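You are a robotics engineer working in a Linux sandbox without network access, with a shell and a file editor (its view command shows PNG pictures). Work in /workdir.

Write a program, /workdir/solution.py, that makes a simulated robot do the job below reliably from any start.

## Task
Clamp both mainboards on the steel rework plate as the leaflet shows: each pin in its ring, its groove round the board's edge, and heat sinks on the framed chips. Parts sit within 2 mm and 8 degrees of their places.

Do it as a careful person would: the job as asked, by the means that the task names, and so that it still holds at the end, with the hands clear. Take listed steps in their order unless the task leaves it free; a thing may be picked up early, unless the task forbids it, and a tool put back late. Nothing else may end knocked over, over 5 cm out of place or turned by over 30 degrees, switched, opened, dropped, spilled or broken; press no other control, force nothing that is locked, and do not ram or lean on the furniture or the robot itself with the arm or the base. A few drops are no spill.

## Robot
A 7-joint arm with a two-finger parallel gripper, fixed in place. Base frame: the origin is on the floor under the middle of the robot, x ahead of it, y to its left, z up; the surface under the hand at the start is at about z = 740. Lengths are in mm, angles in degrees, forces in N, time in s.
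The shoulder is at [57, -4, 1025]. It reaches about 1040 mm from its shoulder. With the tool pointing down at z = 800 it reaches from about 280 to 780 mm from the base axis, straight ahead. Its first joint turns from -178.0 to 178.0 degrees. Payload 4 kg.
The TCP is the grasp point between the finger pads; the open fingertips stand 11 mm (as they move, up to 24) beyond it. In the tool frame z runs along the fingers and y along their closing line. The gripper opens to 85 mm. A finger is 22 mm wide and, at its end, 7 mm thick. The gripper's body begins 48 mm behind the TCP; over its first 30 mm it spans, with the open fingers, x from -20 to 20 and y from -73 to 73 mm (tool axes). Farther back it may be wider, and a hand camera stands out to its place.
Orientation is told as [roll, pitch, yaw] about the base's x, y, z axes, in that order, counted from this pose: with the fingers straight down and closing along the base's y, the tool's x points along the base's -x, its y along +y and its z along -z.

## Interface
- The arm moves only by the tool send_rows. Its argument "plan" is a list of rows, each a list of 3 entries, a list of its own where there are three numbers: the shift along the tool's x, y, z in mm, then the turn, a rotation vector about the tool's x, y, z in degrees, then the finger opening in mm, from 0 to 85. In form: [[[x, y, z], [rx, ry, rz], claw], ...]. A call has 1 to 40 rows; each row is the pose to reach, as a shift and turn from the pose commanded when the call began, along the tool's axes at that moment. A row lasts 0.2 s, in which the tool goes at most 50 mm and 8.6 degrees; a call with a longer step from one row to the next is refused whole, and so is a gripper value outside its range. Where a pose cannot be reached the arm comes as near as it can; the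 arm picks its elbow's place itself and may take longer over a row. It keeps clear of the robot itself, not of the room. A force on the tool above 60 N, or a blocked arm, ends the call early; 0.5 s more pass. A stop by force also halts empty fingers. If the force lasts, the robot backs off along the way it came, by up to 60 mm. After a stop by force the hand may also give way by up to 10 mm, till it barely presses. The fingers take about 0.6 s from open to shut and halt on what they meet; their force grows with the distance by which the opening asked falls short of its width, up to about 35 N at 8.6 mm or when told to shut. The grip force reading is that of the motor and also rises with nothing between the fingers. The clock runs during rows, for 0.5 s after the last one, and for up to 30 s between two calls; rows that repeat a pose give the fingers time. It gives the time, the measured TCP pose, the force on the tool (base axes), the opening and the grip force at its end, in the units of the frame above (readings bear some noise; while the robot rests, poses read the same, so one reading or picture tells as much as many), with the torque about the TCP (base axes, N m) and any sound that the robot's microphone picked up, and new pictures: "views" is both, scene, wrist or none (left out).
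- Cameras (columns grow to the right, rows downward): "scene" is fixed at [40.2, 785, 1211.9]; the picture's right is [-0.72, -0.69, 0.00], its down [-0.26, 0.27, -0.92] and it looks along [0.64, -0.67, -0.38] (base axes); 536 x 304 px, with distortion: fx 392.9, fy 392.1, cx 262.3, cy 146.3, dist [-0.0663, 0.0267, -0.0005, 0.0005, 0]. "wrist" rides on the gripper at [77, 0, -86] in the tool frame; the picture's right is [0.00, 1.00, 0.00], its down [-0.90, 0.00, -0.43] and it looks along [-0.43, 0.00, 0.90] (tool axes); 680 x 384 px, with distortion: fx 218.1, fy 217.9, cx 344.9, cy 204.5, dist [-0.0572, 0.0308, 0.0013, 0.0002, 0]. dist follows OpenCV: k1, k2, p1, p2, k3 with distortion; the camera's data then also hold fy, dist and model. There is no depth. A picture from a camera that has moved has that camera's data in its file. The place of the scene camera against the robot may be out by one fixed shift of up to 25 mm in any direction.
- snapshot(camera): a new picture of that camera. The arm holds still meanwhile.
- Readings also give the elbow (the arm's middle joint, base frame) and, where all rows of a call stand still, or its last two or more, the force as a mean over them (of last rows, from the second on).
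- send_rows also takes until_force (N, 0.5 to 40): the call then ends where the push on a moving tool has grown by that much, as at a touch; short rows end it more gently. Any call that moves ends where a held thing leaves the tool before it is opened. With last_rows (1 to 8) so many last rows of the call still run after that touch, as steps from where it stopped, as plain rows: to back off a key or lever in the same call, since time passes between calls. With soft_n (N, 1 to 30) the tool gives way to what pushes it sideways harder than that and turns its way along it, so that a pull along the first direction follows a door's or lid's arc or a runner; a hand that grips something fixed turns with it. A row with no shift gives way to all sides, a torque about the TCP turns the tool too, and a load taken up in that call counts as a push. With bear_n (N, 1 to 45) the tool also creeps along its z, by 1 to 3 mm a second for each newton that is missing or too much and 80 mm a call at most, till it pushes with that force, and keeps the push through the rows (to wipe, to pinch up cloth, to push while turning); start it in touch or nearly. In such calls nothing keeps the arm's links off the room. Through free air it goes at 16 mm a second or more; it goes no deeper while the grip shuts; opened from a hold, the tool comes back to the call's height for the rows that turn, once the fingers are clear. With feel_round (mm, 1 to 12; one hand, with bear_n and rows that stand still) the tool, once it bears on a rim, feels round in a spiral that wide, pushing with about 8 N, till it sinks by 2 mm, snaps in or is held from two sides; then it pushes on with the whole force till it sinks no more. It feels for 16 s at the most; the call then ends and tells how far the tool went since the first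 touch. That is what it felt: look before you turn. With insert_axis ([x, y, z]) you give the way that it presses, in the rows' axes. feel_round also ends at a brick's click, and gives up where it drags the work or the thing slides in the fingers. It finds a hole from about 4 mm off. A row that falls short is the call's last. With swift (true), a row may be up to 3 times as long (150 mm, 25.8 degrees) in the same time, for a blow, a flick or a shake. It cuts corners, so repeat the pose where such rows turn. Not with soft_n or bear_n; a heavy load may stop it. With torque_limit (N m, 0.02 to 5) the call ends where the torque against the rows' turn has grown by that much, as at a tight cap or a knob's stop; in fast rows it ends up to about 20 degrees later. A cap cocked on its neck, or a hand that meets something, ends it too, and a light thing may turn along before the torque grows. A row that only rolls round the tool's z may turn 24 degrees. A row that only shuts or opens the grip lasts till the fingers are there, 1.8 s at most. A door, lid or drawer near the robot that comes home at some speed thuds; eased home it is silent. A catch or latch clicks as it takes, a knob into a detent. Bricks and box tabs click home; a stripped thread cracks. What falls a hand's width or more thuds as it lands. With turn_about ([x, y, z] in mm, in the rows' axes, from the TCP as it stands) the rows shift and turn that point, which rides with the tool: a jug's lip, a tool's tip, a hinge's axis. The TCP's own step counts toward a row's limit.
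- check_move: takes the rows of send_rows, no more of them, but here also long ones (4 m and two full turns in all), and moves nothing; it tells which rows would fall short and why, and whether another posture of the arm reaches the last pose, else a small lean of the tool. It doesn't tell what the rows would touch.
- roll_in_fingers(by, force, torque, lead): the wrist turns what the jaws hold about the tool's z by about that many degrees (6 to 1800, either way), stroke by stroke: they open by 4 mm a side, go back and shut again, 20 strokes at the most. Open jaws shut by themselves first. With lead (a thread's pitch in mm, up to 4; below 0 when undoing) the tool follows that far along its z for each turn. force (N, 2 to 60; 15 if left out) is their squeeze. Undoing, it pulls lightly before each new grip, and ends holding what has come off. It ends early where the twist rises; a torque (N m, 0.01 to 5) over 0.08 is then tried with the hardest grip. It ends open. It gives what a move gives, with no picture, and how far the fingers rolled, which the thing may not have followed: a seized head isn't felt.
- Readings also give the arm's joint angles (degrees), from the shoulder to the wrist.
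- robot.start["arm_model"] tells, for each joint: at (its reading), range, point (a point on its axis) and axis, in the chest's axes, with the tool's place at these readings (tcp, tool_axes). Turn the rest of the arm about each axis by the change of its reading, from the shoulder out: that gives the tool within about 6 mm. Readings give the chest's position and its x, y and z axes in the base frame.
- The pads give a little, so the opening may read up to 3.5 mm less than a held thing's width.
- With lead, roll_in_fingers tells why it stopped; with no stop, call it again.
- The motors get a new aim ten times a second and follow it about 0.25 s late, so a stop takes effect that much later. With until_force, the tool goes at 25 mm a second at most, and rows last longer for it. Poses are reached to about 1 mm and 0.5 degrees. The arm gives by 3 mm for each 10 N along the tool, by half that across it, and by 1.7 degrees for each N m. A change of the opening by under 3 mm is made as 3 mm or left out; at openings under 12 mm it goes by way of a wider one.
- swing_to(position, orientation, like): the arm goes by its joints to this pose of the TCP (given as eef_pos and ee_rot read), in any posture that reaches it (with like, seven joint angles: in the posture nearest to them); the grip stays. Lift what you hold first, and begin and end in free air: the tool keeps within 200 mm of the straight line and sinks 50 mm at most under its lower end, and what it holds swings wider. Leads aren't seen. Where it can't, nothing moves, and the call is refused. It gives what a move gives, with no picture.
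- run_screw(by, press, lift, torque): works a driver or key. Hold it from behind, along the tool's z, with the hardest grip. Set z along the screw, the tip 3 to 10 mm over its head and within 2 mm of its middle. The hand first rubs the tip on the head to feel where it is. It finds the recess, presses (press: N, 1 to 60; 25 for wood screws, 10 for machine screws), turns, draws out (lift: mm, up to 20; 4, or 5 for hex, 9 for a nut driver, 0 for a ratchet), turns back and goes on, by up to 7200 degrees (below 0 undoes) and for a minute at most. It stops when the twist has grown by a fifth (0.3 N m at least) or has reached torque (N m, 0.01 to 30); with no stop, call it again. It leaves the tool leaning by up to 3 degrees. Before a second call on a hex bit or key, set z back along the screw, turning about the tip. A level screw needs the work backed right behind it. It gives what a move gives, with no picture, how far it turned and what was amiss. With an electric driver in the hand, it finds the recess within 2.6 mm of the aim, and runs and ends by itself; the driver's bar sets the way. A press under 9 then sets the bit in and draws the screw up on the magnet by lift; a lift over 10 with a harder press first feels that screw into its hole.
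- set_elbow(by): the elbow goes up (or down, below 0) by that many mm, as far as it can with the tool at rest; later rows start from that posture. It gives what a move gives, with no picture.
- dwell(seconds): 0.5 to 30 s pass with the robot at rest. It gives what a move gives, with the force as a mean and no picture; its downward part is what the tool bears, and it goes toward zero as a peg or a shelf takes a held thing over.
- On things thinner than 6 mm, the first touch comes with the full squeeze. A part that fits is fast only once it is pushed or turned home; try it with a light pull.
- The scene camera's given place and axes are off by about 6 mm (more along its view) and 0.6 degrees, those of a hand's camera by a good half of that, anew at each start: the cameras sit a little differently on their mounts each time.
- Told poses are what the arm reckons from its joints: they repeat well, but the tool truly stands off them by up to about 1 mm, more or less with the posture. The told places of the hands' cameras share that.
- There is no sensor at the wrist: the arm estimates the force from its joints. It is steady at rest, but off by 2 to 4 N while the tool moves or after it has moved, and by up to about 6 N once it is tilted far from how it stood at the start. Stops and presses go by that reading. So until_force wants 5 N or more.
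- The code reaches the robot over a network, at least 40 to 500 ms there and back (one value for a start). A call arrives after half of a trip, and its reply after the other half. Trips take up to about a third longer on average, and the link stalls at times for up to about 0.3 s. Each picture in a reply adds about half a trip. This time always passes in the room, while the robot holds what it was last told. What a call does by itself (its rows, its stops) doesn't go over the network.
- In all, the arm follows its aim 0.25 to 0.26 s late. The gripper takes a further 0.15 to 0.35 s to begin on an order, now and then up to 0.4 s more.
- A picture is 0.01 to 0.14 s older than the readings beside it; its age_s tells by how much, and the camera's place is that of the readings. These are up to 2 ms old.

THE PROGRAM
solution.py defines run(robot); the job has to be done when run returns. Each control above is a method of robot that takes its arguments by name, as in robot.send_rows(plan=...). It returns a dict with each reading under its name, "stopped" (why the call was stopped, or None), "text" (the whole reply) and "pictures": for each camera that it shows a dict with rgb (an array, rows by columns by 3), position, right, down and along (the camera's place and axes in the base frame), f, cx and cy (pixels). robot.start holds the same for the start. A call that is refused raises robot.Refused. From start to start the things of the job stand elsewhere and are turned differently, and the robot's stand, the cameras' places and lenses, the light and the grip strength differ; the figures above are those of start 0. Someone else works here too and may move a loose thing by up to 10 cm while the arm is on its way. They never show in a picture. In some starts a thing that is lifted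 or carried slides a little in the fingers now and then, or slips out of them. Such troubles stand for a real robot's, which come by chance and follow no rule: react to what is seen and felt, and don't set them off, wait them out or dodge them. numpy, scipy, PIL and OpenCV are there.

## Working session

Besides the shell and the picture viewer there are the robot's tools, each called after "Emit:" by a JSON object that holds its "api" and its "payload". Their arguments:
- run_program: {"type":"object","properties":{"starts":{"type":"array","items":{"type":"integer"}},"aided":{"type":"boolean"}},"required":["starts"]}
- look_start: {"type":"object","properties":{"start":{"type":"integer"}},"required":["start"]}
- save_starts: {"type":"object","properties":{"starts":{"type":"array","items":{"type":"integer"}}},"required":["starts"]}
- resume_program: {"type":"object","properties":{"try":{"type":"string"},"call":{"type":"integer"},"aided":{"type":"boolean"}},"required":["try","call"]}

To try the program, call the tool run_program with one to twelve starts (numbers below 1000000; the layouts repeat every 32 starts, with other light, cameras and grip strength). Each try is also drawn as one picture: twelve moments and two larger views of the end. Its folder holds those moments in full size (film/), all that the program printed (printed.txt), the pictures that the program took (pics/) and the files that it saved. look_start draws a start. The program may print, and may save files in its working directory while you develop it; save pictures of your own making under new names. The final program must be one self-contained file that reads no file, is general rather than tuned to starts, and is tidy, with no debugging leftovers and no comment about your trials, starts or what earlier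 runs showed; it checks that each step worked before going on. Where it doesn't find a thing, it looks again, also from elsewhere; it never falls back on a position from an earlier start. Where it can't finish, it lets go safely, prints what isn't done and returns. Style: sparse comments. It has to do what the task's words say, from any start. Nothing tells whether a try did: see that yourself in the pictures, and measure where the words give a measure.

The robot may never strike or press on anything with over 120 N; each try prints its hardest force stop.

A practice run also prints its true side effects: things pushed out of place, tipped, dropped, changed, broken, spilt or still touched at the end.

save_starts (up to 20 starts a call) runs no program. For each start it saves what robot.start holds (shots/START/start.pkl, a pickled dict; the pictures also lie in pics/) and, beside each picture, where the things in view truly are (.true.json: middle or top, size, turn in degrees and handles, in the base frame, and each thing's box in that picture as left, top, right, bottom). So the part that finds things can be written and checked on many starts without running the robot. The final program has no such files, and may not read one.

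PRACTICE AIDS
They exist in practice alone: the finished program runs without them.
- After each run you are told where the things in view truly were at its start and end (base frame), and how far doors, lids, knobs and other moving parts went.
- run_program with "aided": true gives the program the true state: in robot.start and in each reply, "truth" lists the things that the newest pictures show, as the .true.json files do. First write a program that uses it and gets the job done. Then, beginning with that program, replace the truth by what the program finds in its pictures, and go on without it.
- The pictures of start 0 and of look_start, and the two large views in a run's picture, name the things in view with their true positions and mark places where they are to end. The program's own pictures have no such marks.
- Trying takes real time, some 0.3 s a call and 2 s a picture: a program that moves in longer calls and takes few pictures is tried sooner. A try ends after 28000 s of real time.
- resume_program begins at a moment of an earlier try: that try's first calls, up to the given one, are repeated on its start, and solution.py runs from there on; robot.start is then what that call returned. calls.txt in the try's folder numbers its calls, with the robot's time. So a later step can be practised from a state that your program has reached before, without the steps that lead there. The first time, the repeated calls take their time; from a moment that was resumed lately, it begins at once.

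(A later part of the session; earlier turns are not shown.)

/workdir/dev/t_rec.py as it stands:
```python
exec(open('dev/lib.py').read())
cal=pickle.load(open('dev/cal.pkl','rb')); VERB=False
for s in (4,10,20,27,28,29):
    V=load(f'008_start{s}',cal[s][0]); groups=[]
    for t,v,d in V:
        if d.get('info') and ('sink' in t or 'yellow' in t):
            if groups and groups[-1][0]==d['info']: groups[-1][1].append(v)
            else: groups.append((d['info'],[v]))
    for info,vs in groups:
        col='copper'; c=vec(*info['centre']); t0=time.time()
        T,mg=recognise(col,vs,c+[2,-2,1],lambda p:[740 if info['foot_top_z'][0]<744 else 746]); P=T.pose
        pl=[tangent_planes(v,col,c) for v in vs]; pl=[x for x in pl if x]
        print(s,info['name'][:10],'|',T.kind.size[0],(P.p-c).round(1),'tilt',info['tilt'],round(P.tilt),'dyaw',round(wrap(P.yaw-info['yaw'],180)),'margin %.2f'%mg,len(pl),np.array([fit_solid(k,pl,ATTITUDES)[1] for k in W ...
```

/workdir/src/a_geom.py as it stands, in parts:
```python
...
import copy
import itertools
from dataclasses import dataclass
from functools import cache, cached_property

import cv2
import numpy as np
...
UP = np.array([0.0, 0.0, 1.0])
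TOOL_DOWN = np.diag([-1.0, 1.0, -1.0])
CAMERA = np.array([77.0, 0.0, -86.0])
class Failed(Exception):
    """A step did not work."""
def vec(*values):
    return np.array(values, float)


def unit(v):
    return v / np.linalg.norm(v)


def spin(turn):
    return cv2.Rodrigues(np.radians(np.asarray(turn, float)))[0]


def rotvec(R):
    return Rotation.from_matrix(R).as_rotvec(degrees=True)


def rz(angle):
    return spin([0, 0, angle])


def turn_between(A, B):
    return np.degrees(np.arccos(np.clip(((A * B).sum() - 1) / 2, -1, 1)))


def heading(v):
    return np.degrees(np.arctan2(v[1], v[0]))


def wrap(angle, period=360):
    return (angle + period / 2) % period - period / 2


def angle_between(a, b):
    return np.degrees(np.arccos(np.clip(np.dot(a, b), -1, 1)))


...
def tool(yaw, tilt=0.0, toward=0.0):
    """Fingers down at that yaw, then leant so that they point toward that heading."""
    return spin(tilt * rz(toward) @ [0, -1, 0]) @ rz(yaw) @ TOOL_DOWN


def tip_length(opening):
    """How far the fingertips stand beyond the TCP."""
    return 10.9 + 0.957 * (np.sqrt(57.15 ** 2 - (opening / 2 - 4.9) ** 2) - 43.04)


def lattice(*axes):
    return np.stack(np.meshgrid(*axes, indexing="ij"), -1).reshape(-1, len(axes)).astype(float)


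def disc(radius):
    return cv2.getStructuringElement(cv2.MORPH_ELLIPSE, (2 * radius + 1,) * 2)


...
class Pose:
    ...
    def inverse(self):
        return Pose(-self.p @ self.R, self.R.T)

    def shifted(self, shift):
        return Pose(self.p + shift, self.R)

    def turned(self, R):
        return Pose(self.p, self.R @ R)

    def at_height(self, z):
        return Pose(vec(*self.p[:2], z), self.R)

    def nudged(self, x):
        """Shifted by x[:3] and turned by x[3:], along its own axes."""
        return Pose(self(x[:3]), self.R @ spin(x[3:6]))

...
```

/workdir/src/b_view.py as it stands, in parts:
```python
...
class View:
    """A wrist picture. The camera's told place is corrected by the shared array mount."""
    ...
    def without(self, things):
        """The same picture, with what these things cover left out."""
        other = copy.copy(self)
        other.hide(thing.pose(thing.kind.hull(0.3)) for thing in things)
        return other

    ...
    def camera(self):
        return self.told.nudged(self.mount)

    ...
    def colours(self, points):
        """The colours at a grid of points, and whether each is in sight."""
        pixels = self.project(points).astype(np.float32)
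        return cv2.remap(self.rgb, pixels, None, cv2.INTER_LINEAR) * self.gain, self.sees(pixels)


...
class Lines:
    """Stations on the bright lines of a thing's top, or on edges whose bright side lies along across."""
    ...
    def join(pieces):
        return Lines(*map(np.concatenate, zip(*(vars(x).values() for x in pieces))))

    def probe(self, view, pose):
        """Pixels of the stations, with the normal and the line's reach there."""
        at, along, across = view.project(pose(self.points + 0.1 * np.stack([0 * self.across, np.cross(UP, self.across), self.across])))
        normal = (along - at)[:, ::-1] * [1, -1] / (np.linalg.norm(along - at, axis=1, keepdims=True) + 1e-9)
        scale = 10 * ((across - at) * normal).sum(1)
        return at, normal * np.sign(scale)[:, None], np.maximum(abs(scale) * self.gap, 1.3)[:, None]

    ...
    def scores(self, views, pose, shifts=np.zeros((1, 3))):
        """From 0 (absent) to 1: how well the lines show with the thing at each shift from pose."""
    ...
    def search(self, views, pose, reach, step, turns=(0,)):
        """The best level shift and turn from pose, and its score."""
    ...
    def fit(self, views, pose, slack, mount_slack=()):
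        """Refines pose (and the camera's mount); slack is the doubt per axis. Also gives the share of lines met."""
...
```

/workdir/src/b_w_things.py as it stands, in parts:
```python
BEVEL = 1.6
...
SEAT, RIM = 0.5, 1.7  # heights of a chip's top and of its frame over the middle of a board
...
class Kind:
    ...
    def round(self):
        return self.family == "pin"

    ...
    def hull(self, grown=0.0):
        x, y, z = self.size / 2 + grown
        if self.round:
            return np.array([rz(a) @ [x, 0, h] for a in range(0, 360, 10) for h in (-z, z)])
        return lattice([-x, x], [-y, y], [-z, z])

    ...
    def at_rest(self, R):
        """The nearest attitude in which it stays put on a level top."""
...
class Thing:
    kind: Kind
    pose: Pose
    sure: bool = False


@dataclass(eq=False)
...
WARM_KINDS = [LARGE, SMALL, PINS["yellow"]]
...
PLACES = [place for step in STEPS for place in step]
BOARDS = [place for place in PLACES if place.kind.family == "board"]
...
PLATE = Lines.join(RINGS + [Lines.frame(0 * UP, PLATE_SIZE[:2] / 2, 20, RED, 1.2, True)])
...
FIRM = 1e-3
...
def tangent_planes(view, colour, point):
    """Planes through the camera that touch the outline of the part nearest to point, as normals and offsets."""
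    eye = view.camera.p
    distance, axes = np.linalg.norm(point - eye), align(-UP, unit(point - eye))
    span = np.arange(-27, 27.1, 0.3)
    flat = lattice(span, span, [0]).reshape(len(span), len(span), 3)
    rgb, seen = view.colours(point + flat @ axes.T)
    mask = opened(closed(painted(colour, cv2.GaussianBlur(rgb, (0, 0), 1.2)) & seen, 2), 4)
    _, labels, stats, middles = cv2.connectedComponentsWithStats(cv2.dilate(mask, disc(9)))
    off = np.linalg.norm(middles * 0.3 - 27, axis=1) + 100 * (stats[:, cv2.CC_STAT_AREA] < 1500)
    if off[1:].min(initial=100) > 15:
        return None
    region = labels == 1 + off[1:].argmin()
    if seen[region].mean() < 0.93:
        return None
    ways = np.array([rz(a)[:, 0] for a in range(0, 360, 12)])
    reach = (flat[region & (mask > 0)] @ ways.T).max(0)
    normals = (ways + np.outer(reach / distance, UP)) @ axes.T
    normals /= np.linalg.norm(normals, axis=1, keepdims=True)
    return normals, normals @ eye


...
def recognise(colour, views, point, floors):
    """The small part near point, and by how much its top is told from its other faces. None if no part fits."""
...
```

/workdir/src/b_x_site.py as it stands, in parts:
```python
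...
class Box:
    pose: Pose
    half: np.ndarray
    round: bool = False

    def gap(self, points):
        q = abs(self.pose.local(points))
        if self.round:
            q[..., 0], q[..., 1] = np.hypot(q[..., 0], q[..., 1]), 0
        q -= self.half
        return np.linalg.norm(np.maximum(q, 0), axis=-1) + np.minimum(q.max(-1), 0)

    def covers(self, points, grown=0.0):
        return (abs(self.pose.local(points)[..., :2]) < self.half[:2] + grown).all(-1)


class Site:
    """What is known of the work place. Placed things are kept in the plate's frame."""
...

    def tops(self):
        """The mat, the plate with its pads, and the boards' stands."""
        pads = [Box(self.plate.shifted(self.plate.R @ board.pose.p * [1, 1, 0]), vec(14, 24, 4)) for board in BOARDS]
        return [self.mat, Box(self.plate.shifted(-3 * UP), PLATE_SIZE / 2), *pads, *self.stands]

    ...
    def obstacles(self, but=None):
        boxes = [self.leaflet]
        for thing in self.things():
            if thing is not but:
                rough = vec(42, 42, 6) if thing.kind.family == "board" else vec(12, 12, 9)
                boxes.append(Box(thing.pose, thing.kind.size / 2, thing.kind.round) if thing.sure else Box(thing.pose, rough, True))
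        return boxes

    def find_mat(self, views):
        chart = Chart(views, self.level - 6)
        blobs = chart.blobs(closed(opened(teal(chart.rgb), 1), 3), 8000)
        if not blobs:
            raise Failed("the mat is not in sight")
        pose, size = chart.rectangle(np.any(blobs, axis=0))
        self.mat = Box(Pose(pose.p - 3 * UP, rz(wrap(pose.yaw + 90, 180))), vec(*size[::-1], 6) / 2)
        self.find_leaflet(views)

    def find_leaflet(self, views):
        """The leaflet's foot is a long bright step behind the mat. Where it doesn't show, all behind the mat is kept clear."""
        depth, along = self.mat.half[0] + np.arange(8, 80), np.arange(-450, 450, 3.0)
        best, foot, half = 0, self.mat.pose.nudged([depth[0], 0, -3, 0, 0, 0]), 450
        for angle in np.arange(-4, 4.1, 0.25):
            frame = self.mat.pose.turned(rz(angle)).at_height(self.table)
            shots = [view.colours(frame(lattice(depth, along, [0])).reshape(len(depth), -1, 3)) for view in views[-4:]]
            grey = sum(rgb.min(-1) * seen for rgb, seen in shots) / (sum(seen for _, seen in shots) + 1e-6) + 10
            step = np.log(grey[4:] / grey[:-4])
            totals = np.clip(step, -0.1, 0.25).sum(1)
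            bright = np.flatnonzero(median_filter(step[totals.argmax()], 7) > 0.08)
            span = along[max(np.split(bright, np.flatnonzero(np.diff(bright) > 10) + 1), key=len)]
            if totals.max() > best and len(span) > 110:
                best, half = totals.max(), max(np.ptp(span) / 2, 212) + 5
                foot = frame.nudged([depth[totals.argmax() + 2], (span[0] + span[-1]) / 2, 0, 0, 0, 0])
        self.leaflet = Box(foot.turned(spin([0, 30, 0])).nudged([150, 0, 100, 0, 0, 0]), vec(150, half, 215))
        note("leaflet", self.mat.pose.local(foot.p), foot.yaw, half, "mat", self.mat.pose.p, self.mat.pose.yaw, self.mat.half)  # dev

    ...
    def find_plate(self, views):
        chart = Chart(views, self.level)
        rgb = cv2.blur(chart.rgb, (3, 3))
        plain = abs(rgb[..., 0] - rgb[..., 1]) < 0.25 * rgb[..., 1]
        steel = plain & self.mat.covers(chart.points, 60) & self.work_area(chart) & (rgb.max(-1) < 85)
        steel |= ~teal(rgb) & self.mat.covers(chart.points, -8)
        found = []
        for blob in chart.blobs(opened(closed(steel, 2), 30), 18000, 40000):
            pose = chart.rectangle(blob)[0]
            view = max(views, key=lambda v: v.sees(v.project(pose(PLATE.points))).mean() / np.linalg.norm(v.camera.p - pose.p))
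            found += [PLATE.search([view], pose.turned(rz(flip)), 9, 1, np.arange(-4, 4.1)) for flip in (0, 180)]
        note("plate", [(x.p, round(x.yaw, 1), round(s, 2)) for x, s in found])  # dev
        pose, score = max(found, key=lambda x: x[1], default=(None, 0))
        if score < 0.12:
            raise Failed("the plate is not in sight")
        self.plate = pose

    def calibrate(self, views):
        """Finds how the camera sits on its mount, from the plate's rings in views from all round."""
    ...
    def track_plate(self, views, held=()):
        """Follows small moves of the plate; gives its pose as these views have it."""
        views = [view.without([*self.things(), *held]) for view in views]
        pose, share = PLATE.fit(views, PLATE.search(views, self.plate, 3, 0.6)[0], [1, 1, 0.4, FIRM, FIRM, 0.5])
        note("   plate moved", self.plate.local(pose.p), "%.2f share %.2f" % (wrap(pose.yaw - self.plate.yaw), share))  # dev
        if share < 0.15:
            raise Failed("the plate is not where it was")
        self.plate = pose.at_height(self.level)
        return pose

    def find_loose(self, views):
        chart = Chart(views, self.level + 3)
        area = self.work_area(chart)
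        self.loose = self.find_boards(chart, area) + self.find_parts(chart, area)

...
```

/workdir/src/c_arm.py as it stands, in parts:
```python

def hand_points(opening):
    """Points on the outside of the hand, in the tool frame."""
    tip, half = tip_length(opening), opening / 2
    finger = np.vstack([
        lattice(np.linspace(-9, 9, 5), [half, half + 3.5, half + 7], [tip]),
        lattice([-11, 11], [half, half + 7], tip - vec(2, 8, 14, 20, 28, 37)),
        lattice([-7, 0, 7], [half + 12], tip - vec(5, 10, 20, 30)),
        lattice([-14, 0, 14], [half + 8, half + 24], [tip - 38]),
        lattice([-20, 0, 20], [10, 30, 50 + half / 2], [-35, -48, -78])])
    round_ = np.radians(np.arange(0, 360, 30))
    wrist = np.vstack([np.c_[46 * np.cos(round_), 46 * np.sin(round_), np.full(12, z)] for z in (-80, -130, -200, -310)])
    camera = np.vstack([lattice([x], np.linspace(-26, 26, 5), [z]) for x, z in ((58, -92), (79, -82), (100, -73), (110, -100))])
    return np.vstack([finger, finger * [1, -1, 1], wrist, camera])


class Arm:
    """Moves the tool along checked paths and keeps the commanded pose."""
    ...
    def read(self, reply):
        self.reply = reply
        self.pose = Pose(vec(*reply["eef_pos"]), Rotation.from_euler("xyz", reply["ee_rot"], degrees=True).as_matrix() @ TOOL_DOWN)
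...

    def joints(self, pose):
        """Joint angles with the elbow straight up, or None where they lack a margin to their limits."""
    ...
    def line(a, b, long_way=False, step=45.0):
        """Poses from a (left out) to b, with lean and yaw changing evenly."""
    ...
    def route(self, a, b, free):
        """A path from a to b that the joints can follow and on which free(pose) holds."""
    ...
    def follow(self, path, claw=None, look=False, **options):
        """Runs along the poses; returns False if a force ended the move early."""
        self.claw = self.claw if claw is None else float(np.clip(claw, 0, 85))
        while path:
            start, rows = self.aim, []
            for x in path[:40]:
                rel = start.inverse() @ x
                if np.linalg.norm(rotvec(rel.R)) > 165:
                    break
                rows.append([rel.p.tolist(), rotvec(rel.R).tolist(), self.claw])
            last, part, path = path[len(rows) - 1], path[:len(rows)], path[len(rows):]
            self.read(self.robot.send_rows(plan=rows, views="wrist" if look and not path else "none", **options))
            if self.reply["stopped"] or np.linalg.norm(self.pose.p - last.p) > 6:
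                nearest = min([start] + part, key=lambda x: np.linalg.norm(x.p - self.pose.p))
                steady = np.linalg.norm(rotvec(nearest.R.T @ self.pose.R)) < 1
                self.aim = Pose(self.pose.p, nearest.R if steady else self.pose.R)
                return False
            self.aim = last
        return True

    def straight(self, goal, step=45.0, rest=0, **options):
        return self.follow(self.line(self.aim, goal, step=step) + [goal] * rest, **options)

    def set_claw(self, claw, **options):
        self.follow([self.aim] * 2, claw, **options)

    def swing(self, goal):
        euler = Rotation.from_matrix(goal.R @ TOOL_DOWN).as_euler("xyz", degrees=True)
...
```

View /tmp/a.png

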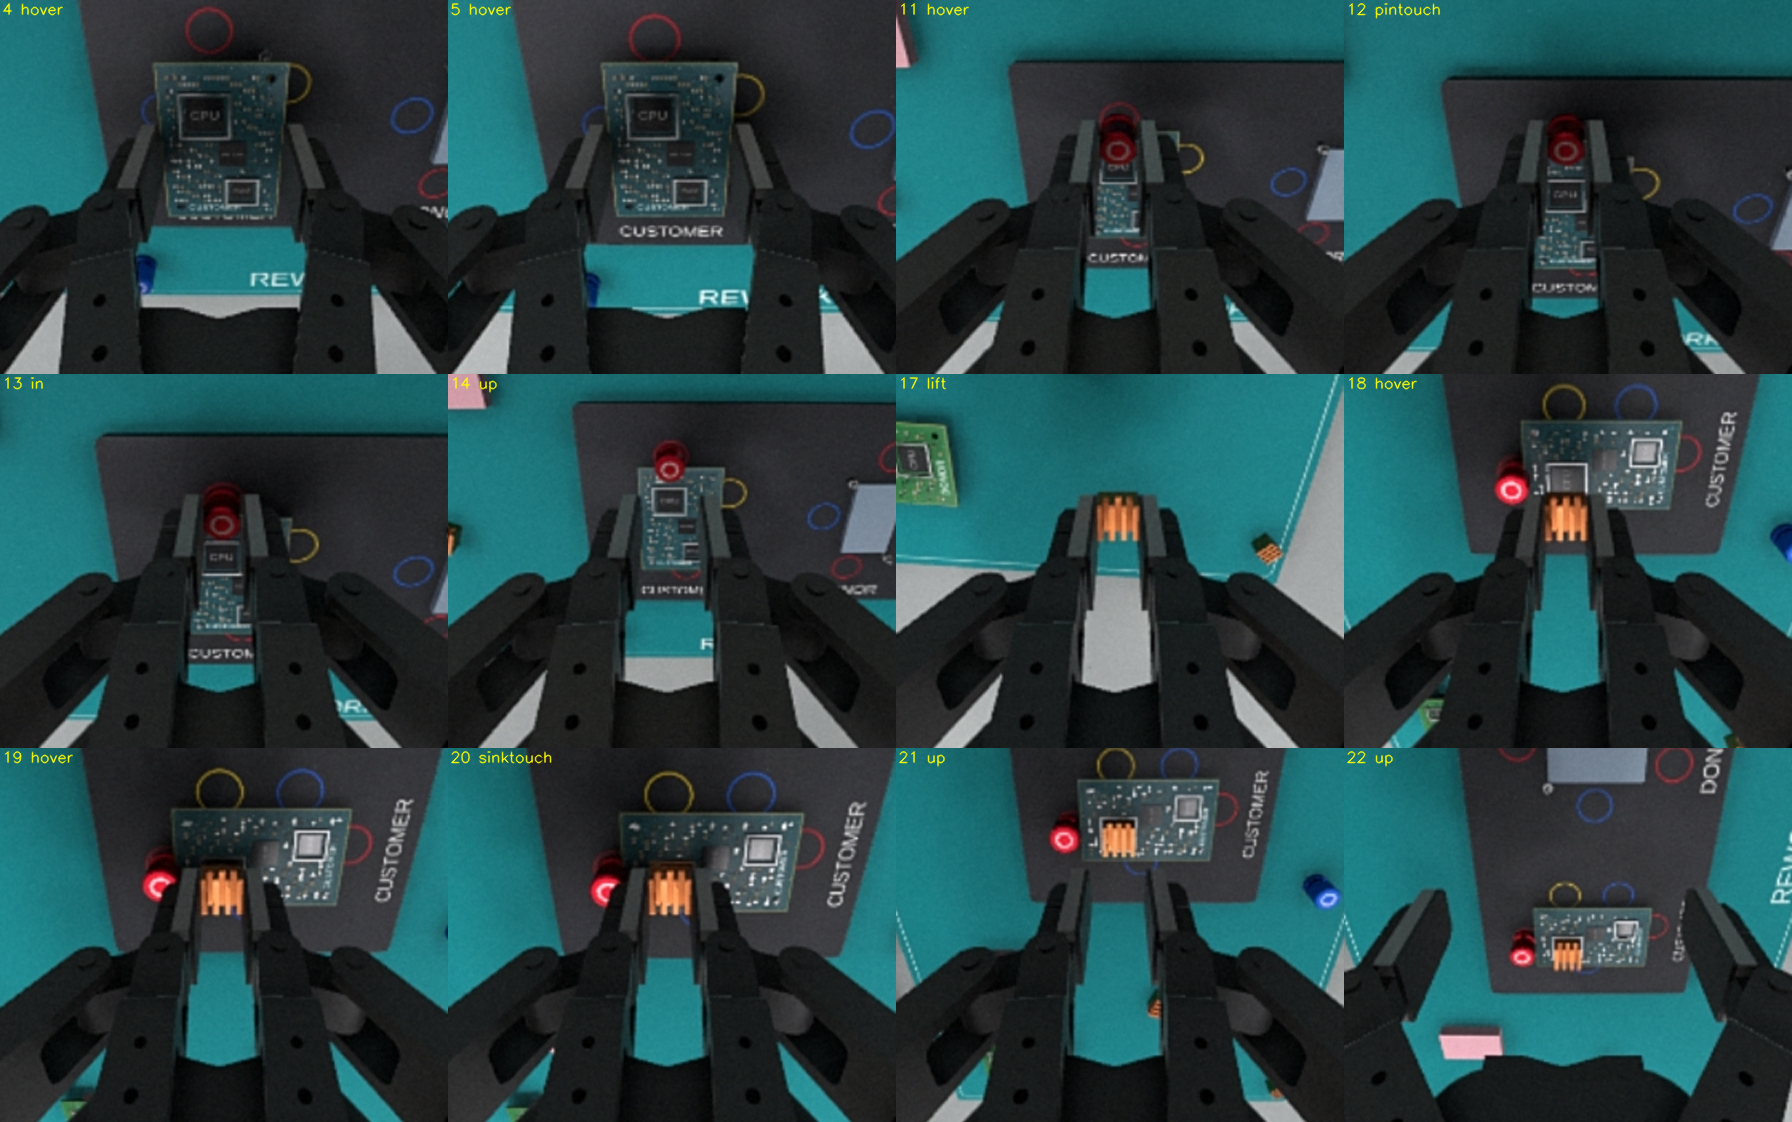

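```bash
cd /workdir && cp -r src /tmp/src_bak0 && python3 - <<'E'
import re
def sub(f,a,b,n=1):
    s=open(f).read(); assert s.count(a)>=1,(f,a); open(f,'w').write(s.replace(a,b) if n==0 else s.replace(a,b,n))
sub('src/a_geom.py','import itertools\nfrom dataclasses import dataclass\nfrom functools import cache, cached_property\n','import itertools\nfrom collections import Counter\nfrom dataclasses import dataclass, replace\nfrom functools import cache\n')
sub('src/b_view.py','''    def probe(self, view, pose):''','''    def moved(self, pose):
        return replace(self, points=pose(self.points), across=self.across @ pose.R.T)

    def only(self, keep):
        return Lines(*(x[keep] for x in vars(self).values()))

    def probe(self, view, pose):''')
sub('src/b_w_things.py','''    region = labels == 1 + off[1:].argmin()
    if seen[region].mean() < 0.93:
        return None
    ways = np.array([rz(a)[:, 0] for a in range(0, 360, 12)])
    reach = (flat[region & (mask > 0)] @ ways.T).max(0)
    normals = (ways + np.outer(reach / distance, UP)) @ axes.T
''','''    region = (labels == 1 + off[1:].argmin()) & (mask > 0)
    ways = np.array([rz(a)[:, 0] for a in range(0, 360, 12)])
    reach = flat[region] @ ways.T
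    whole = cv2.erode(seen.astype(np.uint8), disc(5))[region][reach.argmax(0)] > 0
    if whole.mean() < 0.5:
        return None
    normals = (ways + np.outer(reach.max(0) / distance, UP))[whole] @ axes.T
''')
sub('src/b_w_things.py','''    sure: bool = False
''','''    sure: bool = False
    failures: int = 0
''')
open('src/b_w_things.py','a').write('''

def recognise_board(kind, views, point, heights):
    """The board near point, sought in the first view and then fitted to all. None if it isn't there."""
    tries = [kind.top.search(views[:1], Pose(vec(*point[:2], z), np.eye(3)), 10, 1, range(0, 360, 3)) for z in heights]
    pose = max(tries, key=lambda x: x[1])[0]
    pose = kind.top.fit(views[:1], pose, [1, 1, 2, 3, 3, 2])[0]
    sight = views[0].camera.p - pose.p
    shifts = np.outer(np.arange(-8, 8, 0.4), sight / sight[2])
    pose, share = kind.top.fit(views, pose.shifted(shifts[kind.top.scores(views[1:], pose, shifts).argmax()]), [1, 1, 1, 2, 2, 2])
    note("   board", kind.colour, [round(x[1], 2) for x in tries], pose.p, "yaw %.1f tilt %.1f share %.2f" % (pose.yaw, pose.tilt, share))  # dev
    return Thing(kind, pose, True) if share > 0.45 else None


def in_sight(thing, view):
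    """Whether the view shows the thing where it is thought to be."""
    kind = thing.kind
    if kind.family == "board":
        return kind.top.fit([view], thing.pose, [1, 1, 1, FIRM, FIRM, 1])[1] > 0.4
    planes = tangent_planes(view, kind.colour, thing.pose.p)
    if planes is None:
        return False
    normals, offsets = planes
    miss = np.median(abs(offsets - BEVEL - (normals @ thing.pose(kind.hull(-BEVEL)).T).max(1)))
    note("   in sight %.2f" % miss)  # dev
    return miss < 1.5
''')
f='src/b_x_site.py'
sub(f,'''    round: bool = False

    def gap''','''    round: bool = False
    bevel: float = 0.0

    def gap''')
sub(f,'''        q -= self.half
        return np.linalg.norm(np.maximum(q, 0), axis=-1) + np.minimum(q.max(-1), 0)''','''        q -= self.half - self.bevel
        return np.linalg.norm(np.maximum(q, 0), axis=-1) + np.minimum(q.max(-1), 0) - self.bevel''')
sub(f,'''    def tops(self):
        """The mat, the plate with its pads, and the boards' stands."""
''','''    def target(self, place):
        """Where a thing is to go, in the plate's frame. A heat sink goes by its board."""
        if place.kind.family == "sink":
            return self.placed[place.board] @ place.board.pose.inverse() @ place.pose
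        return place.pose

    def tops(self):
        """The mat, the plate with its pads, and the boards' stands."""
''')
sub(f,'''        boxes = [self.leaflet]
        for thing in self.things():
            if thing is not but:
                rough = vec(42, 42, 6) if thing.kind.family == "board" else vec(12, 12, 9)
                boxes.append(Box(thing.pose, thing.kind.size / 2, thing.kind.round) if thing.sure else Box(thing.pose, rough, True))
        return boxes
''','''        def bounds(thing):
            if thing.sure:
                return Box(thing.pose, thing.kind.size / 2, thing.kind.round, 3 * thing.kind.round)
            return Box(thing.pose, vec(42, 42, 6) if thing.kind.family == "board" else vec(12, 12, 9), True)

        return [self.leaflet] + [bounds(thing) for thing in self.things() if thing is not but]

    def marks(self):
        """The lines of the plate and of the boards on it."""
        lines, boards = PLATE, [place for place in BOARDS if place in self.placed]
        for board in boards:
            lines = lines.only(~Box(board.pose, board.kind.size / 2).covers(lines.points, 3))
        return Lines.join([lines] + [board.kind.top.moved(self.placed[board]) for board in boards])

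    def small_things(self, but=None):
        return [thing for thing in self.things() if thing.sure and thing.kind.family != "board" and thing is not but]
''')
sub(f,'''        self.find_leaflet(views)

    def find_leaflet(self, views):
        """The leaflet's foot is a long bright step behind the mat. Where it doesn't show, all behind the mat is kept clear."""
        depth, along = self.mat.half[0] + np.arange(8, 80), np.arange(-450, 450, 3.0)
        best, foot, half = 0, self.mat.pose.nudged([depth[0], 0, -3, 0, 0, 0]), 450
        for angle in np.arange(-4, 4.1, 0.25):
            frame = self.mat.pose.turned(rz(angle)).at_height(self.table)
            shots = [view.colours(frame(lattice(depth, along, [0])).reshape(len(depth), -1, 3)) for view in views[-4:]]
''','''
    def find_leaflet(self, views):
        """The leaflet's foot is a long bright step behind the mat. Where it doesn't show, all behind the mat is kept clear."""
        depth, along = self.mat.half[0] + np.arange(8, 80), np.arange(-450, 450, 3.0)
        best, foot, half = 0, self.mat.pose.nudged([depth[0], 0, -3, 0, 0, 0]), 450
        for angle in np.arange(-4, 4.1, 0.25) if views else ():
            frame = self.mat.pose.turned(rz(angle)).at_height(self.table)
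            shots = [view.colours(frame(lattice(depth, along, [0])).reshape(len(depth), -1, 3)) for view in views]
''')
sub(f,'found += [PLATE.search([view], pose.turned','found += [self.marks().search([view], pose.turned')
sub(f,'''        views = [view.without([*self.things(), *held]) for view in views]
        pose, share = PLATE.fit(views, PLATE.search(views, self.plate, 3, 0.6)[0], [1, 1, 0.4, FIRM, FIRM, 0.5])
''','''        views, marks = [view.without([*self.small_things(), *held]) for view in views], self.marks()
        pose, share = marks.fit(views, marks.search(views, self.plate, 4.2, 0.6, (-1, 0, 1))[0], [1, 1, 0.4, FIRM, FIRM, 0.5])
''')
sub(f,'if share < 0.15:','if share < 0.25:')
f='src/c_arm.py'
sub(f,'\ndef hand_points(opening):','\n\n@cache\ndef hand_points(opening):')
sub(f,'''            self.aim = last
        return True
''','''            self.aim = last
        if "until_force" not in options:
            lag = self.aim.inverse() @ self.pose
            self.aim = self.aim.nudged(0.25 * np.r_[lag.p, rotvec(lag.R)])
        return True
''')
sub(f,'''    def straight(self, goal, step=45.0, rest=0, **options):
        return self.follow(self.line(self.aim, goal, step=step) + [goal] * rest, **options)

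    def set_claw(self, claw, **options):
        self.follow([self.aim] * 2, claw, **options)

''','')
E
cat > src/d_plan.py <<'E'


@dataclass(eq=False)
class Grip:
    """The tool's pose in a thing's frame, and the width between the pads."""
    tool: Pose
    width: int

    @staticmethod
    def of(kind, R, reach, shift=0.0):
        """The grip whose fingertips pass the thing's middle by reach."""
        width = round(np.ptp(kind.hull() @ R[:, 1]))
        return Grip(Pose(R @ [shift, 0, reach - tip_length(width)], R), width)


@dataclass
class Plan:
    """From one pose of a thing to another, with the fingers' spare width at both."""
    grip: Grip
    start: Pose
    start_spare: int
    end: Pose
    end_spare: int


# By family: the sides to grip from with their costs, the tool's leans, and the fingertips' reaches.
GRIPS = {"board": ({90: 0, 270: 0, 0: 5, 180: 5}, range(-20, 21, 4), (3.7, 2.7, 1.9, 1.0)),
         "pin": ({0: 0, 180: 0, 90: 8, 270: 8}, range(-20, 21, 5), (-0.5, -2, -3.5)),
         "sink": ({90: 0, 270: 0, 0: 1, 180: 1}, (0,), (-0.5, -1.5, -2.3))}
SYMMETRY = {"board": 360, "pin": 15, "sink": 180}


class Planner:
    """Chooses grips and viewpoints that the arm can reach without touching anything."""

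    def __init__(self, arm, site):
        self.arm, self.site = arm, site

    def bearing(self, point):
        return heading(point - self.arm.shoulder)

    def hover(self, hand, solid):
        """The hand drawn up between its fingers until the solid (in the tool frame) is at travel level."""
        out = unit(UP - hand.R[2, 1] * hand.R[:, 1])
        return hand.shifted(out * max(self.site.travel_level + 2 - hand(solid)[:, 2].min(), 0) / out[2])

    def free(self, hand, solid):
        points = hand(solid)
        margin = np.clip(-0.08 * solid[:, 2], 0, None)
        return points[:, 2].min() > self.site.travel_level - 3 and (self.site.leaflet.gap(points) - margin).min() > 2

    def reachable(self, hand):
        return all(self.arm.joints(hand.shifted(rise * UP)) is not None for rise in (0, 40))

    def effort(self, hand, before):
        """The wrist's turn from before to hand, and more where it ends near its stop."""
        a, b = (wrap(x.yaw - self.bearing(x.p)) for x in (hand, before))
        return abs(a - b) + 3 * max(abs(a) - 120, 0)

    def room(self, hand, width, boxes, spares):
        """The most spare width that the fingers may have, and their gaps to the boxes and to the floor."""
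        def gap(opening, solids):
            local = hand_points(opening)
            points, margin = hand(local), np.clip(-0.08 * local[:, 2], 0, None)
            return min((x - margin).min() for x in [points[:, 2] - self.site.table] * (solids is tops) + [s.gap(points) for s in solids])

        tops = self.site.tops()
        boxes = [box for box in boxes if box is self.site.leaflet or box.gap(hand.p) < 170]
        shut, floor = gap(width, boxes), gap(width, tops)
        for spare in spares:
            wide, wide_floor = gap(width + spare, boxes), gap(width + spare, tops)
            if wide > 1.5 and wide_floor > min(floor - 0.1, 1.5):
                break
        return spare, min(shut, wide), min(floor, wide_floor)

    def take(self, thing, pose, grip, boxes, margin):
        """The fingers' spare width for taking the thing with that grip, or None where it can't be done."""
        hand = pose @ grip.tool
        if not self.reachable(hand):
            return None
        spare, gap, floor = self.room(hand, grip.width, boxes, (12, 8, 5, 3))
        flat = thing.kind.family == "board" and margin < 1
        return spare if gap > margin and floor > (-1 if flat else 0.8) else None

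    def direct(self, thing, place):
        """A plan that takes the thing straight to its place, or None."""
        kind, boxes, end = thing.kind, self.site.obstacles(thing), self.site.plate @ self.site.target(place)
        (sides, leans, reaches), options = GRIPS[kind.family], []
        for side, lean, reach in itertools.product(sides, leans, reaches):
            grip = Grip.of(kind, rz(side) @ spin([0, lean, 0]) @ TOOL_DOWN, reach)
            hand = end @ grip.tool
            if self.reachable(hand):
                spare, gap, floor = self.room(hand, grip.width, boxes, (8, 5, 3, 2))
                cost = sides[side] + 0.6 * abs(lean) + 2 * (reaches[0] - reach) + 15 * max(0.8 - gap, 0)
                if floor > 1 and gap > -2:
                    options.append((cost, gap, grip, spare))
        best_gap = max((x[1] for x in options), default=0)
        starts = [thing.pose.turned(rz(a)) for a in range(0, 360, SYMMETRY[kind.family])]
        ways = [(cost + 0.02 * (self.effort(start @ grip.tool, self.arm.aim) + self.effort(end @ grip.tool, start @ grip.tool)),
                 start, grip, spare) for cost, gap, grip, spare in options if gap > min(best_gap - 0.15, 0.4) for start in starts]
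        ways.sort(key=lambda x: x[0])
        settled = np.linalg.norm(thing.pose.p - end.p) < 5
        for margin in (1.5, 0.5) + (min(best_gap - 1, 0),) * settled:
            for _, start, grip, end_spare in ways:
                if spare := self.take(thing, start, grip, boxes, margin):
                    return Plan(grip, start, spare, end, end_spare)
        return None

    def free_spots(self, thing):
        """Clear spots on the mat in easy reach, the nearest first."""
        site = self.site
        x, y = site.mat.half[:2] - 35
        spots = site.mat.pose(lattice(np.arange(-x, x, 15), np.arange(-y, y, 15), [3]))
        room = np.min([box.gap(spots) for box in site.obstacles(thing) + site.tops()[1:]], axis=0)
        out = np.linalg.norm((spots - self.arm.shoulder)[:, :2], axis=1)
        cost = 12 * np.maximum(60 - room, 0) + 3 * np.maximum(abs(out - 500) - 70, 0) + 0.3 * np.linalg.norm(spots - thing.pose.p, axis=1)
        return [spots[i] for i in np.argsort(cost)[:30:6] if room[i] > 22]

    def restage(self, thing):
        """A plan that sets a small part on a clear spot, turned as far toward upright as one move allows, or None."""
        kind, boxes, spots = thing.kind, self.site.obstacles(thing), self.free_spots(thing)
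        on_end = kind.round and abs(thing.pose.R[2, 2]) > 0.7
        sides = [rz(a) for a in range(0, 360, 30 if on_end else 90)] + [spin([a, 0, 0]) for a in (90, -90)]
        ways = []
        for side, lean in itertools.product(sides, range(-180, 180, 5)):
            R = side @ spin([0, lean, 0]) @ TOOL_DOWN
            slant = angle_between(thing.pose.R @ R[:, 2], -UP)
            if slant > 52:
                continue
            grips = [(3 * abs(shift) - 4 * reach, Grip.of(kind, R, reach, shift)) for reach in (4, 2.5, 1, -0.5, -2) for shift in (0, -6, 6)]
            for tilt in range(-50, 51, 5):
                attitude = spin([0, tilt, 0]) @ TOOL_DOWN @ R.T
                rest = kind.at_rest(attitude)
                if (fall := turn_between(attitude, rest)) < 27:
                    cost = 2 * angle_between(rest[:, 2], UP) + 1.2 * fall + 0.25 * (slant + abs(tilt))
                    ways += [(cost + extra, grip, attitude) for extra, grip in grips]
        ways.sort(key=lambda x: x[0])
        take = cache(lambda grip, margin: self.take(thing, thing.pose, grip, boxes, margin))
        for margin, (_, grip, attitude) in itertools.product((1.5, 0.2, -1), ways):
            if take(grip, margin) and (end := self.set_down(kind, grip, attitude, spots, boxes, thing.pose @ grip.tool)):
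                return Plan(grip, thing.pose, take(grip, margin), end, 10)
        return None

    def set_down(self, kind, grip, attitude, spots, boxes, before):
        """A pose of that attitude on one of the spots in which the hand can let go of the thing, or None."""
        for spot in spots:
            ends = [Pose(spot + kind.depth(attitude) * UP, rz(yaw) @ attitude) for yaw in range(0, 360, 20)]
            ends = [end for end in ends if self.reachable(end @ grip.tool)]
            for end in sorted(ends, key=lambda x: self.effort(x @ grip.tool, before) + abs(self.arm.joints(x @ grip.tool)[4]))[:5]:
                _, gap, floor = self.room(end @ grip.tool, grip.width, boxes, (10,))
                if floor < 1.2:
                    break
                if gap > 6:
                    return end
        return None

    def viewpoints(self, point, slant, earlier, solid):
        """Poses from which the camera sees the point closely, at about that slant and unlike the earlier views, the best first."""
        bearing, found = self.bearing(point), []
        seen = [unit(point - view.camera.p) for view in earlier]
        angles = [(8, 0), (38, 0)] + [(ahead, side) for ahead in (2, 18) for side in (-46, -33, 33, 46)]
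        yaws = [self.arm.aim.yaw - 180] + [bearing + a for a in range(45, 316, 30)]
        for yaw, tilt in itertools.product(yaws, (0, 10, 20, 30)):
            R = tool(yaw, tilt, bearing)
            height = self.site.travel_level + 2 - ((solid - CAMERA) @ R[2]).min() - point[2]
            for ahead, side in angles:
                sight = unit(R @ [-np.tan(np.radians(ahead)), np.tan(np.radians(side)), 1])
                if sight[2] < -0.5:
                    hand = Pose(point + sight * height / sight[2] - R @ CAMERA, R)
                    novelty = min([angle_between(sight, x) for x in seen] + [62])
                    travel = 0.08 * self.effort(hand, self.arm.aim) + 0.02 * np.linalg.norm(hand.p - self.arm.aim.p)
                    found.append((travel + 0.4 * tilt + 0.1 * ahead + 1.2 * abs(angle_between(sight, -UP) - slant) - novelty, hand))
        return [hand for _, hand in sorted(found, key=lambda x: x[0])]
E
cat > src/e_job.py <<'E'


@dataclass
class Held:
    """A thing in the fingers: its pose in the tool frame, and where the tool can put it back."""
    kind: Kind
    offset: Pose
    width: int
    home: Pose


class Hand:
    """Moves that keep clear of the work and watch the grip."""

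    def __init__(self, robot, site):
        self.arm, self.site = Arm(robot), site
        self.planner = Planner(self.arm, site)
        self.mount, self.held = np.zeros(6), None

    def view(self):
        return View(self.arm.reply["pictures"]["wrist"], self.arm.pose, self.arm.opening, self.mount)

    def solid(self, claw=None):
        """Points of the hand, with its fingers as they are and as asked, and of what it holds."""
        if self.held:
            return np.vstack([hand_points(self.held.width), self.held.offset(self.held.kind.hull())])
        return np.vstack([hand_points(round(x)) for x in (self.arm.claw, claw or self.arm.claw)])

    def move(self, path, claw=None, **options):
        done = self.arm.follow(path, claw, **options)
        if self.held and (self.arm.opening < self.held.width - 3.7 or self.arm.reply["grip_force"] < 2):
            self.held = None
            raise Failed("a part slipped out of the fingers")
        return done

    def straight(self, goal, step=45.0, rest=0, **options):
        return self.move(self.arm.line(self.arm.aim, goal, step=step) + [goal] * rest, **options)

    def set_claw(self, claw):
        self.move([self.arm.aim] * 2, claw)

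    def rise(self):
        goal = self.planner.hover(self.arm.aim, self.solid())
        if np.linalg.norm(goal.p - self.arm.aim.p) > 1.5 and not self.straight(goal, step=6):
            raise Failed("the hand is caught")

    def go(self, goals, claw=None):
        """Travels to the first of the goals that has a clear way, and gives the view from there."""
        arm, planner, solid = self.arm, self.planner, self.solid(claw)
        start = planner.hover(arm.aim, solid)
        for goal in goals:
            if arm.joints(goal) is None or not planner.free(goal, solid):
                continue
            for on_the_way in (claw, None):
                body = self.solid(on_the_way)
                if path := arm.route(start, goal, lambda x: planner.free(x, body)):
                    path = [start] * (start.p[2] > arm.aim.p[2] + 2) + path
                    if on_the_way != claw:
                        path = [goal] if self.move(path) else None
                    if not (path and self.move(path + [goal] * 2, claw, look=True)):
                        raise Failed("the arm was stopped on its way")
                    return self.view()
        raise Failed("the arm has no clear way")

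    def look_at(self, point, slant, earlier=()):
        return self.go(self.planner.viewpoints(point, slant, earlier, self.solid(85)), 85)

    def feel(self, goal, overshoot=4.0):
        """Comes straight down over goal until it touches something."""
        for _ in range(3):
            before = self.arm.pose.p[2]
            above = goal.at_height(self.arm.aim.p[2] - 1)
            if self.move([above] + self.arm.line(above, goal.shifted(-overshoot * UP), step=1), until_force=5, look=True):
                raise Failed("nothing was felt where a surface should be")
            if self.arm.pose.p[2] < goal.p[2] + 2 or before - self.arm.pose.p[2] < 0.6:
                break

    def grasp(self, thing, plan):
        """From the hover over a thing, comes down round it and grips."""
        grip, goal = plan.grip, plan.start @ plan.grip.tool
        for _ in range(2):
            if self.straight(goal, step=4, rest=1, until_force=7) or np.linalg.norm(self.arm.pose.p - goal.p) < 1.5:
                break
        else:
            raise Failed("the fingers met something on their way down")
        self.set_claw(grip.width - 5)
        note("   gripped", self.arm.opening, self.arm.reply["grip_force"], goal.local(self.arm.pose.p))  # dev
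        if not grip.width - 3.6 < self.arm.opening < grip.width + 1.5:
            self.set_claw(grip.width + plan.start_spare)
            raise Failed("the fingers did not close on the part as planned")
        self.site.loose.remove(thing)
        self.held = Held(thing.kind, Pose(self.arm.pose.local(plan.start.p) * [1, 0, 1], grip.tool.R.T), grip.width, goal)

    def release(self, spare):
        """Lets go and rises; gives the pose in which the thing was left."""
        held, self.held = self.held, None
        pose = self.arm.pose @ held.offset
        self.set_claw(held.width + spare)
        return pose

    def set_down(self, goal, spare):
        """Sets the held thing down with the tool at goal, as a loose thing."""
        kind = self.held.kind
        self.rise()
        self.go([self.planner.hover(goal, self.solid())])
        self.straight(goal.shifted(7 * UP), step=4, until_force=7)
        self.feel(goal, 7)
        self.site.loose.append(Thing(kind, Pose(self.release(spare).p, np.eye(3))))
        self.rise()

    def come_clear(self):
        """Puts back what is held, or else lets it go as low as it can, and rises."""
        if self.held:
            try:
                self.set_down(self.held.home, 8)
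            except Failed:
                if self.held:
                    self.straight(self.arm.aim.at_height(self.site.table), step=3, until_force=7)
                    self.release(8)
        self.rise()


class Job:
    def __init__(self, robot):
        self.site = Site()
        self.hand = Hand(robot, self.site)
        self.arm, self.planner = self.hand.arm, self.hand.planner
        self.surveys, self.placings = 0, Counter()

    def find_mat(self):
        site, views = self.site, [self.hand.view()]
        for y in (0, 300, -300, None):
            try:
                site.find_mat(views)
                break
            except Failed:
                if y is None:
                    raise
                self.arm.swing(Pose(vec(420, y, 1080), tool(180)))
                self.hand.move([self.arm.aim], look=True)
                views.append(self.hand.view())
        site.find_leaflet([])
        self.arm.swing(Pose(vec(440, site.mat.pose.p[1], 980), tool(180)))

    def survey(self):
        """Looks over the mat and round it, from other points each time."""
        site, views = self.site, []
        shift = rz(137 * self.surveys) @ [30 * min(self.surveys, 1), 0, 0]
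        self.surveys += 1
        for x, y in ((-150, 180), (60, 180), (60, -180), (-150, -180)):
            point = site.mat.pose([x, y, 217]) + shift
            views.append(self.hand.go([Pose(point - [back, 0, 0], tool(180, tilt)) for back in (0, 50) for tilt in range(0, 26, 5)], 85))
        return views

    def prepare(self):
        """Finds the work place, and calibrates the camera on the plate and its height by touch."""
        site, hand = self.site, self.hand
        overview = self.survey()
        site.find_mat(overview)
        site.find_leaflet(overview)
        site.find_plate(overview)
        middle, close = site.plate.p, []
        bearing = self.planner.bearing(middle)
        for n, yaw in enumerate(range(60, 301, 60)):
            height, side = ((150, 45), (190, -45))[n % 2]
            goals = [Pose(middle + (height + more) * UP - R @ (CAMERA + [-30, side, 0]), R)
                     for more in (0, 40) for R in (tool(bearing + yaw + turn) for turn in (0, 20, -20))]
            close.append(hand.go(goals, 85))
        site.calibrate(close)
        site.find_loose(overview)
        spots = site.plate(lattice([0], [0, -25, 25, -45, 45], [0]))
        spot = max(spots, key=lambda p: min(45, *(box.gap(p) for box in site.obstacles())))
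        goal = Pose(spot + tip_length(16) * UP, tool(bearing + 180))
        hand.go([self.planner.hover(goal, hand_points(16))], 16)
        hand.straight(goal.shifted(10 * UP), step=4, until_force=7)
        hand.feel(goal, 10)
        site.level = self.arm.pose.p[2] - tip_length(self.arm.opening)
        note("level", site.level)  # dev
        hand.rise()
        site.calibrate(close)
        site.find_mat(overview)
        site.find_leaflet(overview)
        site.find_loose(overview)

    def look_again(self):
        site, views = self.site, self.survey()
        try:
            site.track_plate(views)
        except Failed:
            site.find_plate(views)
            site.track_plate(views)
        site.find_loose(views)

    def inspect(self, thing):
        """Finds a loose thing's kind and pose from close by, with more views while there is doubt."""
        site, point, views, found = self.site, thing.pose.p, [], None
        others = site.small_things(thing)
        if thing.kind.family == "board":
            for slant in (0, 35, 35):
                views.append(self.hand.look_at(point, slant, views).without(others))
            found = recognise_board(thing.kind, views, point, site.level + vec(4.5, -3, -9))
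        else:
            for n in range(7):
                views.append(self.hand.look_at(point, 35 if n < 3 else 48, views).without(others))
                if n >= 1 + (thing.kind in WARM_KINDS):
                    found, margin = recognise(thing.kind.colour, views, point, site.floors)
                    if margin > (0.2 if found and found.pose.tilt < 10 else 0.5) or (n > 2 and not found):
                        break
        if not found:
            site.loose.remove(thing)
            raise Failed(f"no {thing.kind.colour} {thing.kind.family} is where one was seen")
        thing.kind, thing.pose, thing.sure = found.kind, found.pose, True

    def pick(self, thing, plan):
        """Grips the thing after a last look at it. False if it has moved since the plan was made."""
        hand, claw = self.hand, plan.grip.width + plan.start_spare
        hover = self.planner.hover(plan.start @ plan.grip.tool, hand_points(plan.grip.width))
        if not in_sight(thing, hand.go([hover], claw).without(self.site.small_things(thing))):
            before = thing.pose
            self.inspect(thing)
            if np.linalg.norm(thing.pose.p - before.p) > 2:
                return False
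            hand.go([hover], claw)
        hand.grasp(thing, plan)
        if thing.kind.family == "board" and abs(thing.pose.p[2] - self.site.level - 3.7) < 1.2:
            self.site.stands.append(Box(thing.pose.at_height(self.site.level - 2), vec(14, 24, 4)))
        if thing.kind.round:
            self.unhook(thing)
        hand.rise()
        return True

    def unhook(self, pin):
        """Slides a gripped pin off a board's edge, so that it can be lifted."""
        for board in self.site.placed.keys() & BOARDS:
            pose = self.site.plate @ self.site.placed[board]
            local = pose.local(pin.pose.p)
            beyond = abs(local[:2]) - board.kind.size[:2] / 2
            if 0 < beyond.max() < 9 and pin.pose.p[2] < self.site.level + 10:
                out = pose.R[:, beyond.argmax()] * np.sign(local[beyond.argmax()])
                self.hand.held.home = self.arm.aim.shifted((12 - beyond.max()) * out)
                self.hand.straight(self.hand.held.home, step=2)

    def gauge(self, place, rest=None):
        """Measures the plate and the held thing in one picture; gives the place's pose and the thing's pose relative to it.
        With rest, the thing is known to be that far above its place."""
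        view, held = self.hand.view(), self.hand.held
        pose = self.arm.pose @ held.offset
        target = self.site.track_plate([view], [Thing(held.kind, pose)]) @ self.site.target(place)
        if rest is not None:
            pose = pose.at_height(target.p[2] + rest)
        board = held.kind.family == "board"
        pose = held.kind.top.search([view], pose, 6, 0.4, (-2, 0, 2) if board else (0,))[0]
        pose, share = held.kind.top.fit([view], pose, [1, 1, 1, 1, 1, 1] if board else [1, 1, FIRM, FIRM, FIRM, FIRM])
        before = held.offset  # dev
        if share < 0.4:
            note("   gauge failed", share)  # dev
            raise Failed(f"the {place.name} doesn't sit in the fingers as it should")
        held.offset = self.arm.pose.inverse() @ pose
        error = target.inverse() @ pose
        note("   gauge", "in hand", held.offset.p - before.p, "error", error.p, rotvec(error.R), "share %.2f" % share)  # dev
        return target, error

    def holding_at(self, pose):
        """The tool's pose with the held thing at that pose."""
        return pose @ self.hand.held.offset.inverse()

    def seat(self, place):
        """Lowers a board onto its pegs or a heat sink into its frame, anew while it lands on top of them."""
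        hand, sink = self.hand, place.kind.family == "sink"
        target, _ = self.gauge(place)
        for _ in range(5):
            hand.straight(self.holding_at(target.shifted(7 * UP)), step=4, rest=2, until_force=7, look=True)
            target, _ = self.gauge(place)
            hand.feel(self.holding_at(target))
            target, error = self.gauge(place)
            height = error.p[2]
            if sink and height < 0.6:
                target, error = self.gauge(place, 0)
            if height < 0.6 and abs(error.p[:2]).max() < 0.75:
                return
            if sink:
                target, error = self.gauge(place, RIM - SEAT)
            hand.straight(self.arm.aim.shifted(5 * UP), step=3)
        hand.feel(self.holding_at(target))

    def clamp(self, place):
        """Sets a pin on the plate outside its ring and slides it in, so that its groove takes the board's edge."""
        hand = self.hand
        target, _ = self.gauge(place)
        outside = self.holding_at(target.shifted(8 * target.R[:, 0]))
        hand.straight(outside.shifted(6 * UP), step=4, until_force=7)
        hand.feel(outside)
        target, error = self.gauge(place, 0)
        level = self.arm.pose.p[2] - 0.2
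        for _ in range(3):
            for out, step in ((4.5, 2), (0.35, 1)):
                path = self.arm.line(self.arm.aim, self.holding_at(target.shifted(out * target.R[:, 0])).at_height(level), step=step)
                if out < error.p[0] or step == 1:
                    hand.move(path + path[-1:] * (step == 1), until_force=7, look=step == 1)
            target, error = self.gauge(place, 0)
            if error.p[0] < 0.85 and abs(error.p[1]) < 0.7:
                return
            hand.straight(self.arm.aim.shifted(3 * target.R[:, 0]), step=1.5)
        hand.straight(self.arm.aim.shifted(-3 * target.R[:, 0]), step=1, until_force=7)

    def measure(self, place, views, plate):
        """A placed thing's pose in the plate's frame, or None if it doesn't show there."""
        site, kind = self.site, place.kind
        others = [Thing(x.kind, plate @ pose) for x, pose in site.placed.items() if x is not place and x.board]
        views = [view.without(others if kind.family == "board" else []) for view in views]
        pose = kind.top.search(views, plate @ site.placed[place], 5, 0.5)[0]
        pose, share = kind.top.fit(views, pose, [1, 1, 0.5, FIRM, FIRM, FIRM] if kind.round else [1, 1, 0.5, 2, 2, 2])
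        error = (plate @ site.target(place)).inverse() @ pose  # dev
        note("   audit", place.name, error.p, rotvec(error.R), "share %.2f" % share)  # dev
        return plate.inverse() @ pose if share > 0.4 else None

    def sits_well(self, place, pose):
        """After two tries for the best fit, less will do: still well within the leaflet's 2 mm and 8 degrees."""
        if pose is None:
            return False
        error = self.site.target(place).inverse() @ pose
        shift, height, turn = (1.2, 0.55, 3.5) if self.placings[place] < 3 else (1.5, 1.0, 6)
        return np.linalg.norm(error.p[:2]) < shift and abs(error.p[2]) < height and (place.kind.round or turn_between(error.R, np.eye(3)) < turn)

    def audit(self, board):
        """Checks a board and all that is on it; what is amiss in two pairs of views counts as loose again."""
        site, views = self.site, []
        doubtful = [place for place in site.placed if board in (place, place.board)]
        for _ in range(2):
            for _ in range(2):
                views.append(self.hand.look_at(site.plate(board.pose.p) + 5 * UP, 33, views))
            plate = site.track_plate(views[-2:])
            poses = {place: self.measure(place, views, plate) for place in doubtful}
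            doubtful = [place for place in doubtful if not self.sits_well(place, poses[place])]
            site.placed.update({place: pose for place, pose in poses.items() if place not in doubtful})
            if not doubtful:
                return
        for place in doubtful:
            note("AMISS", place.name)  # dev
            if place is not board or not any(x.board is board for x in site.placed):
                last = site.placed.pop(place)
                site.loose.append(Thing(place.kind, site.plate @ (poses[place] or last), poses[place] is not None))

    def choose(self, place):
        """The loose thing to handle next for a place: one that is in the way, or else the nearest that may suit."""
        site = self.site
        spot = Box(site.plate @ site.target(place), place.kind.size / 2)
        things = [x for x in site.loose if x.kind is place.kind]
        things = things or [x for x in site.loose if not x.sure and x.kind in WARM_KINDS and place.kind in WARM_KINDS]
        if not things:
            raise Failed(f"no part is in sight for the {place.name}")
        thing = min(things, key=lambda x: (x.failures, spot.gap(x.pose.p)))
        return next((x for x in site.loose if x is not thing and x.kind.family != "board" and spot.gap(x.pose.p) < 24), thing), thing

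    def advance(self, place):
        """One step toward filling a place: a close look at a thing, setting it aside upright, or placing it."""
        site, hand = self.site, self.hand
        thing, wanted = self.choose(place)
        note("==", place.name, thing.kind.colour, thing.kind.size[0], thing.pose.p, thing.sure)  # dev
        if not thing.sure:
            self.inspect(thing)
            return
        plan = thing is wanted and thing.pose.tilt < 50 and self.planner.direct(thing, place)
        if not plan:
            self.set_aside(thing)
            return
        note("   plan", plan.grip.tool.p, "yaw %.0f" % (plan.start @ plan.grip.tool).yaw, plan.start_spare, plan.end_spare)  # dev
        if not self.pick(thing, plan):
            return
        outside = plan.end.shifted(8 * place.kind.round * plan.end.R[:, 0])
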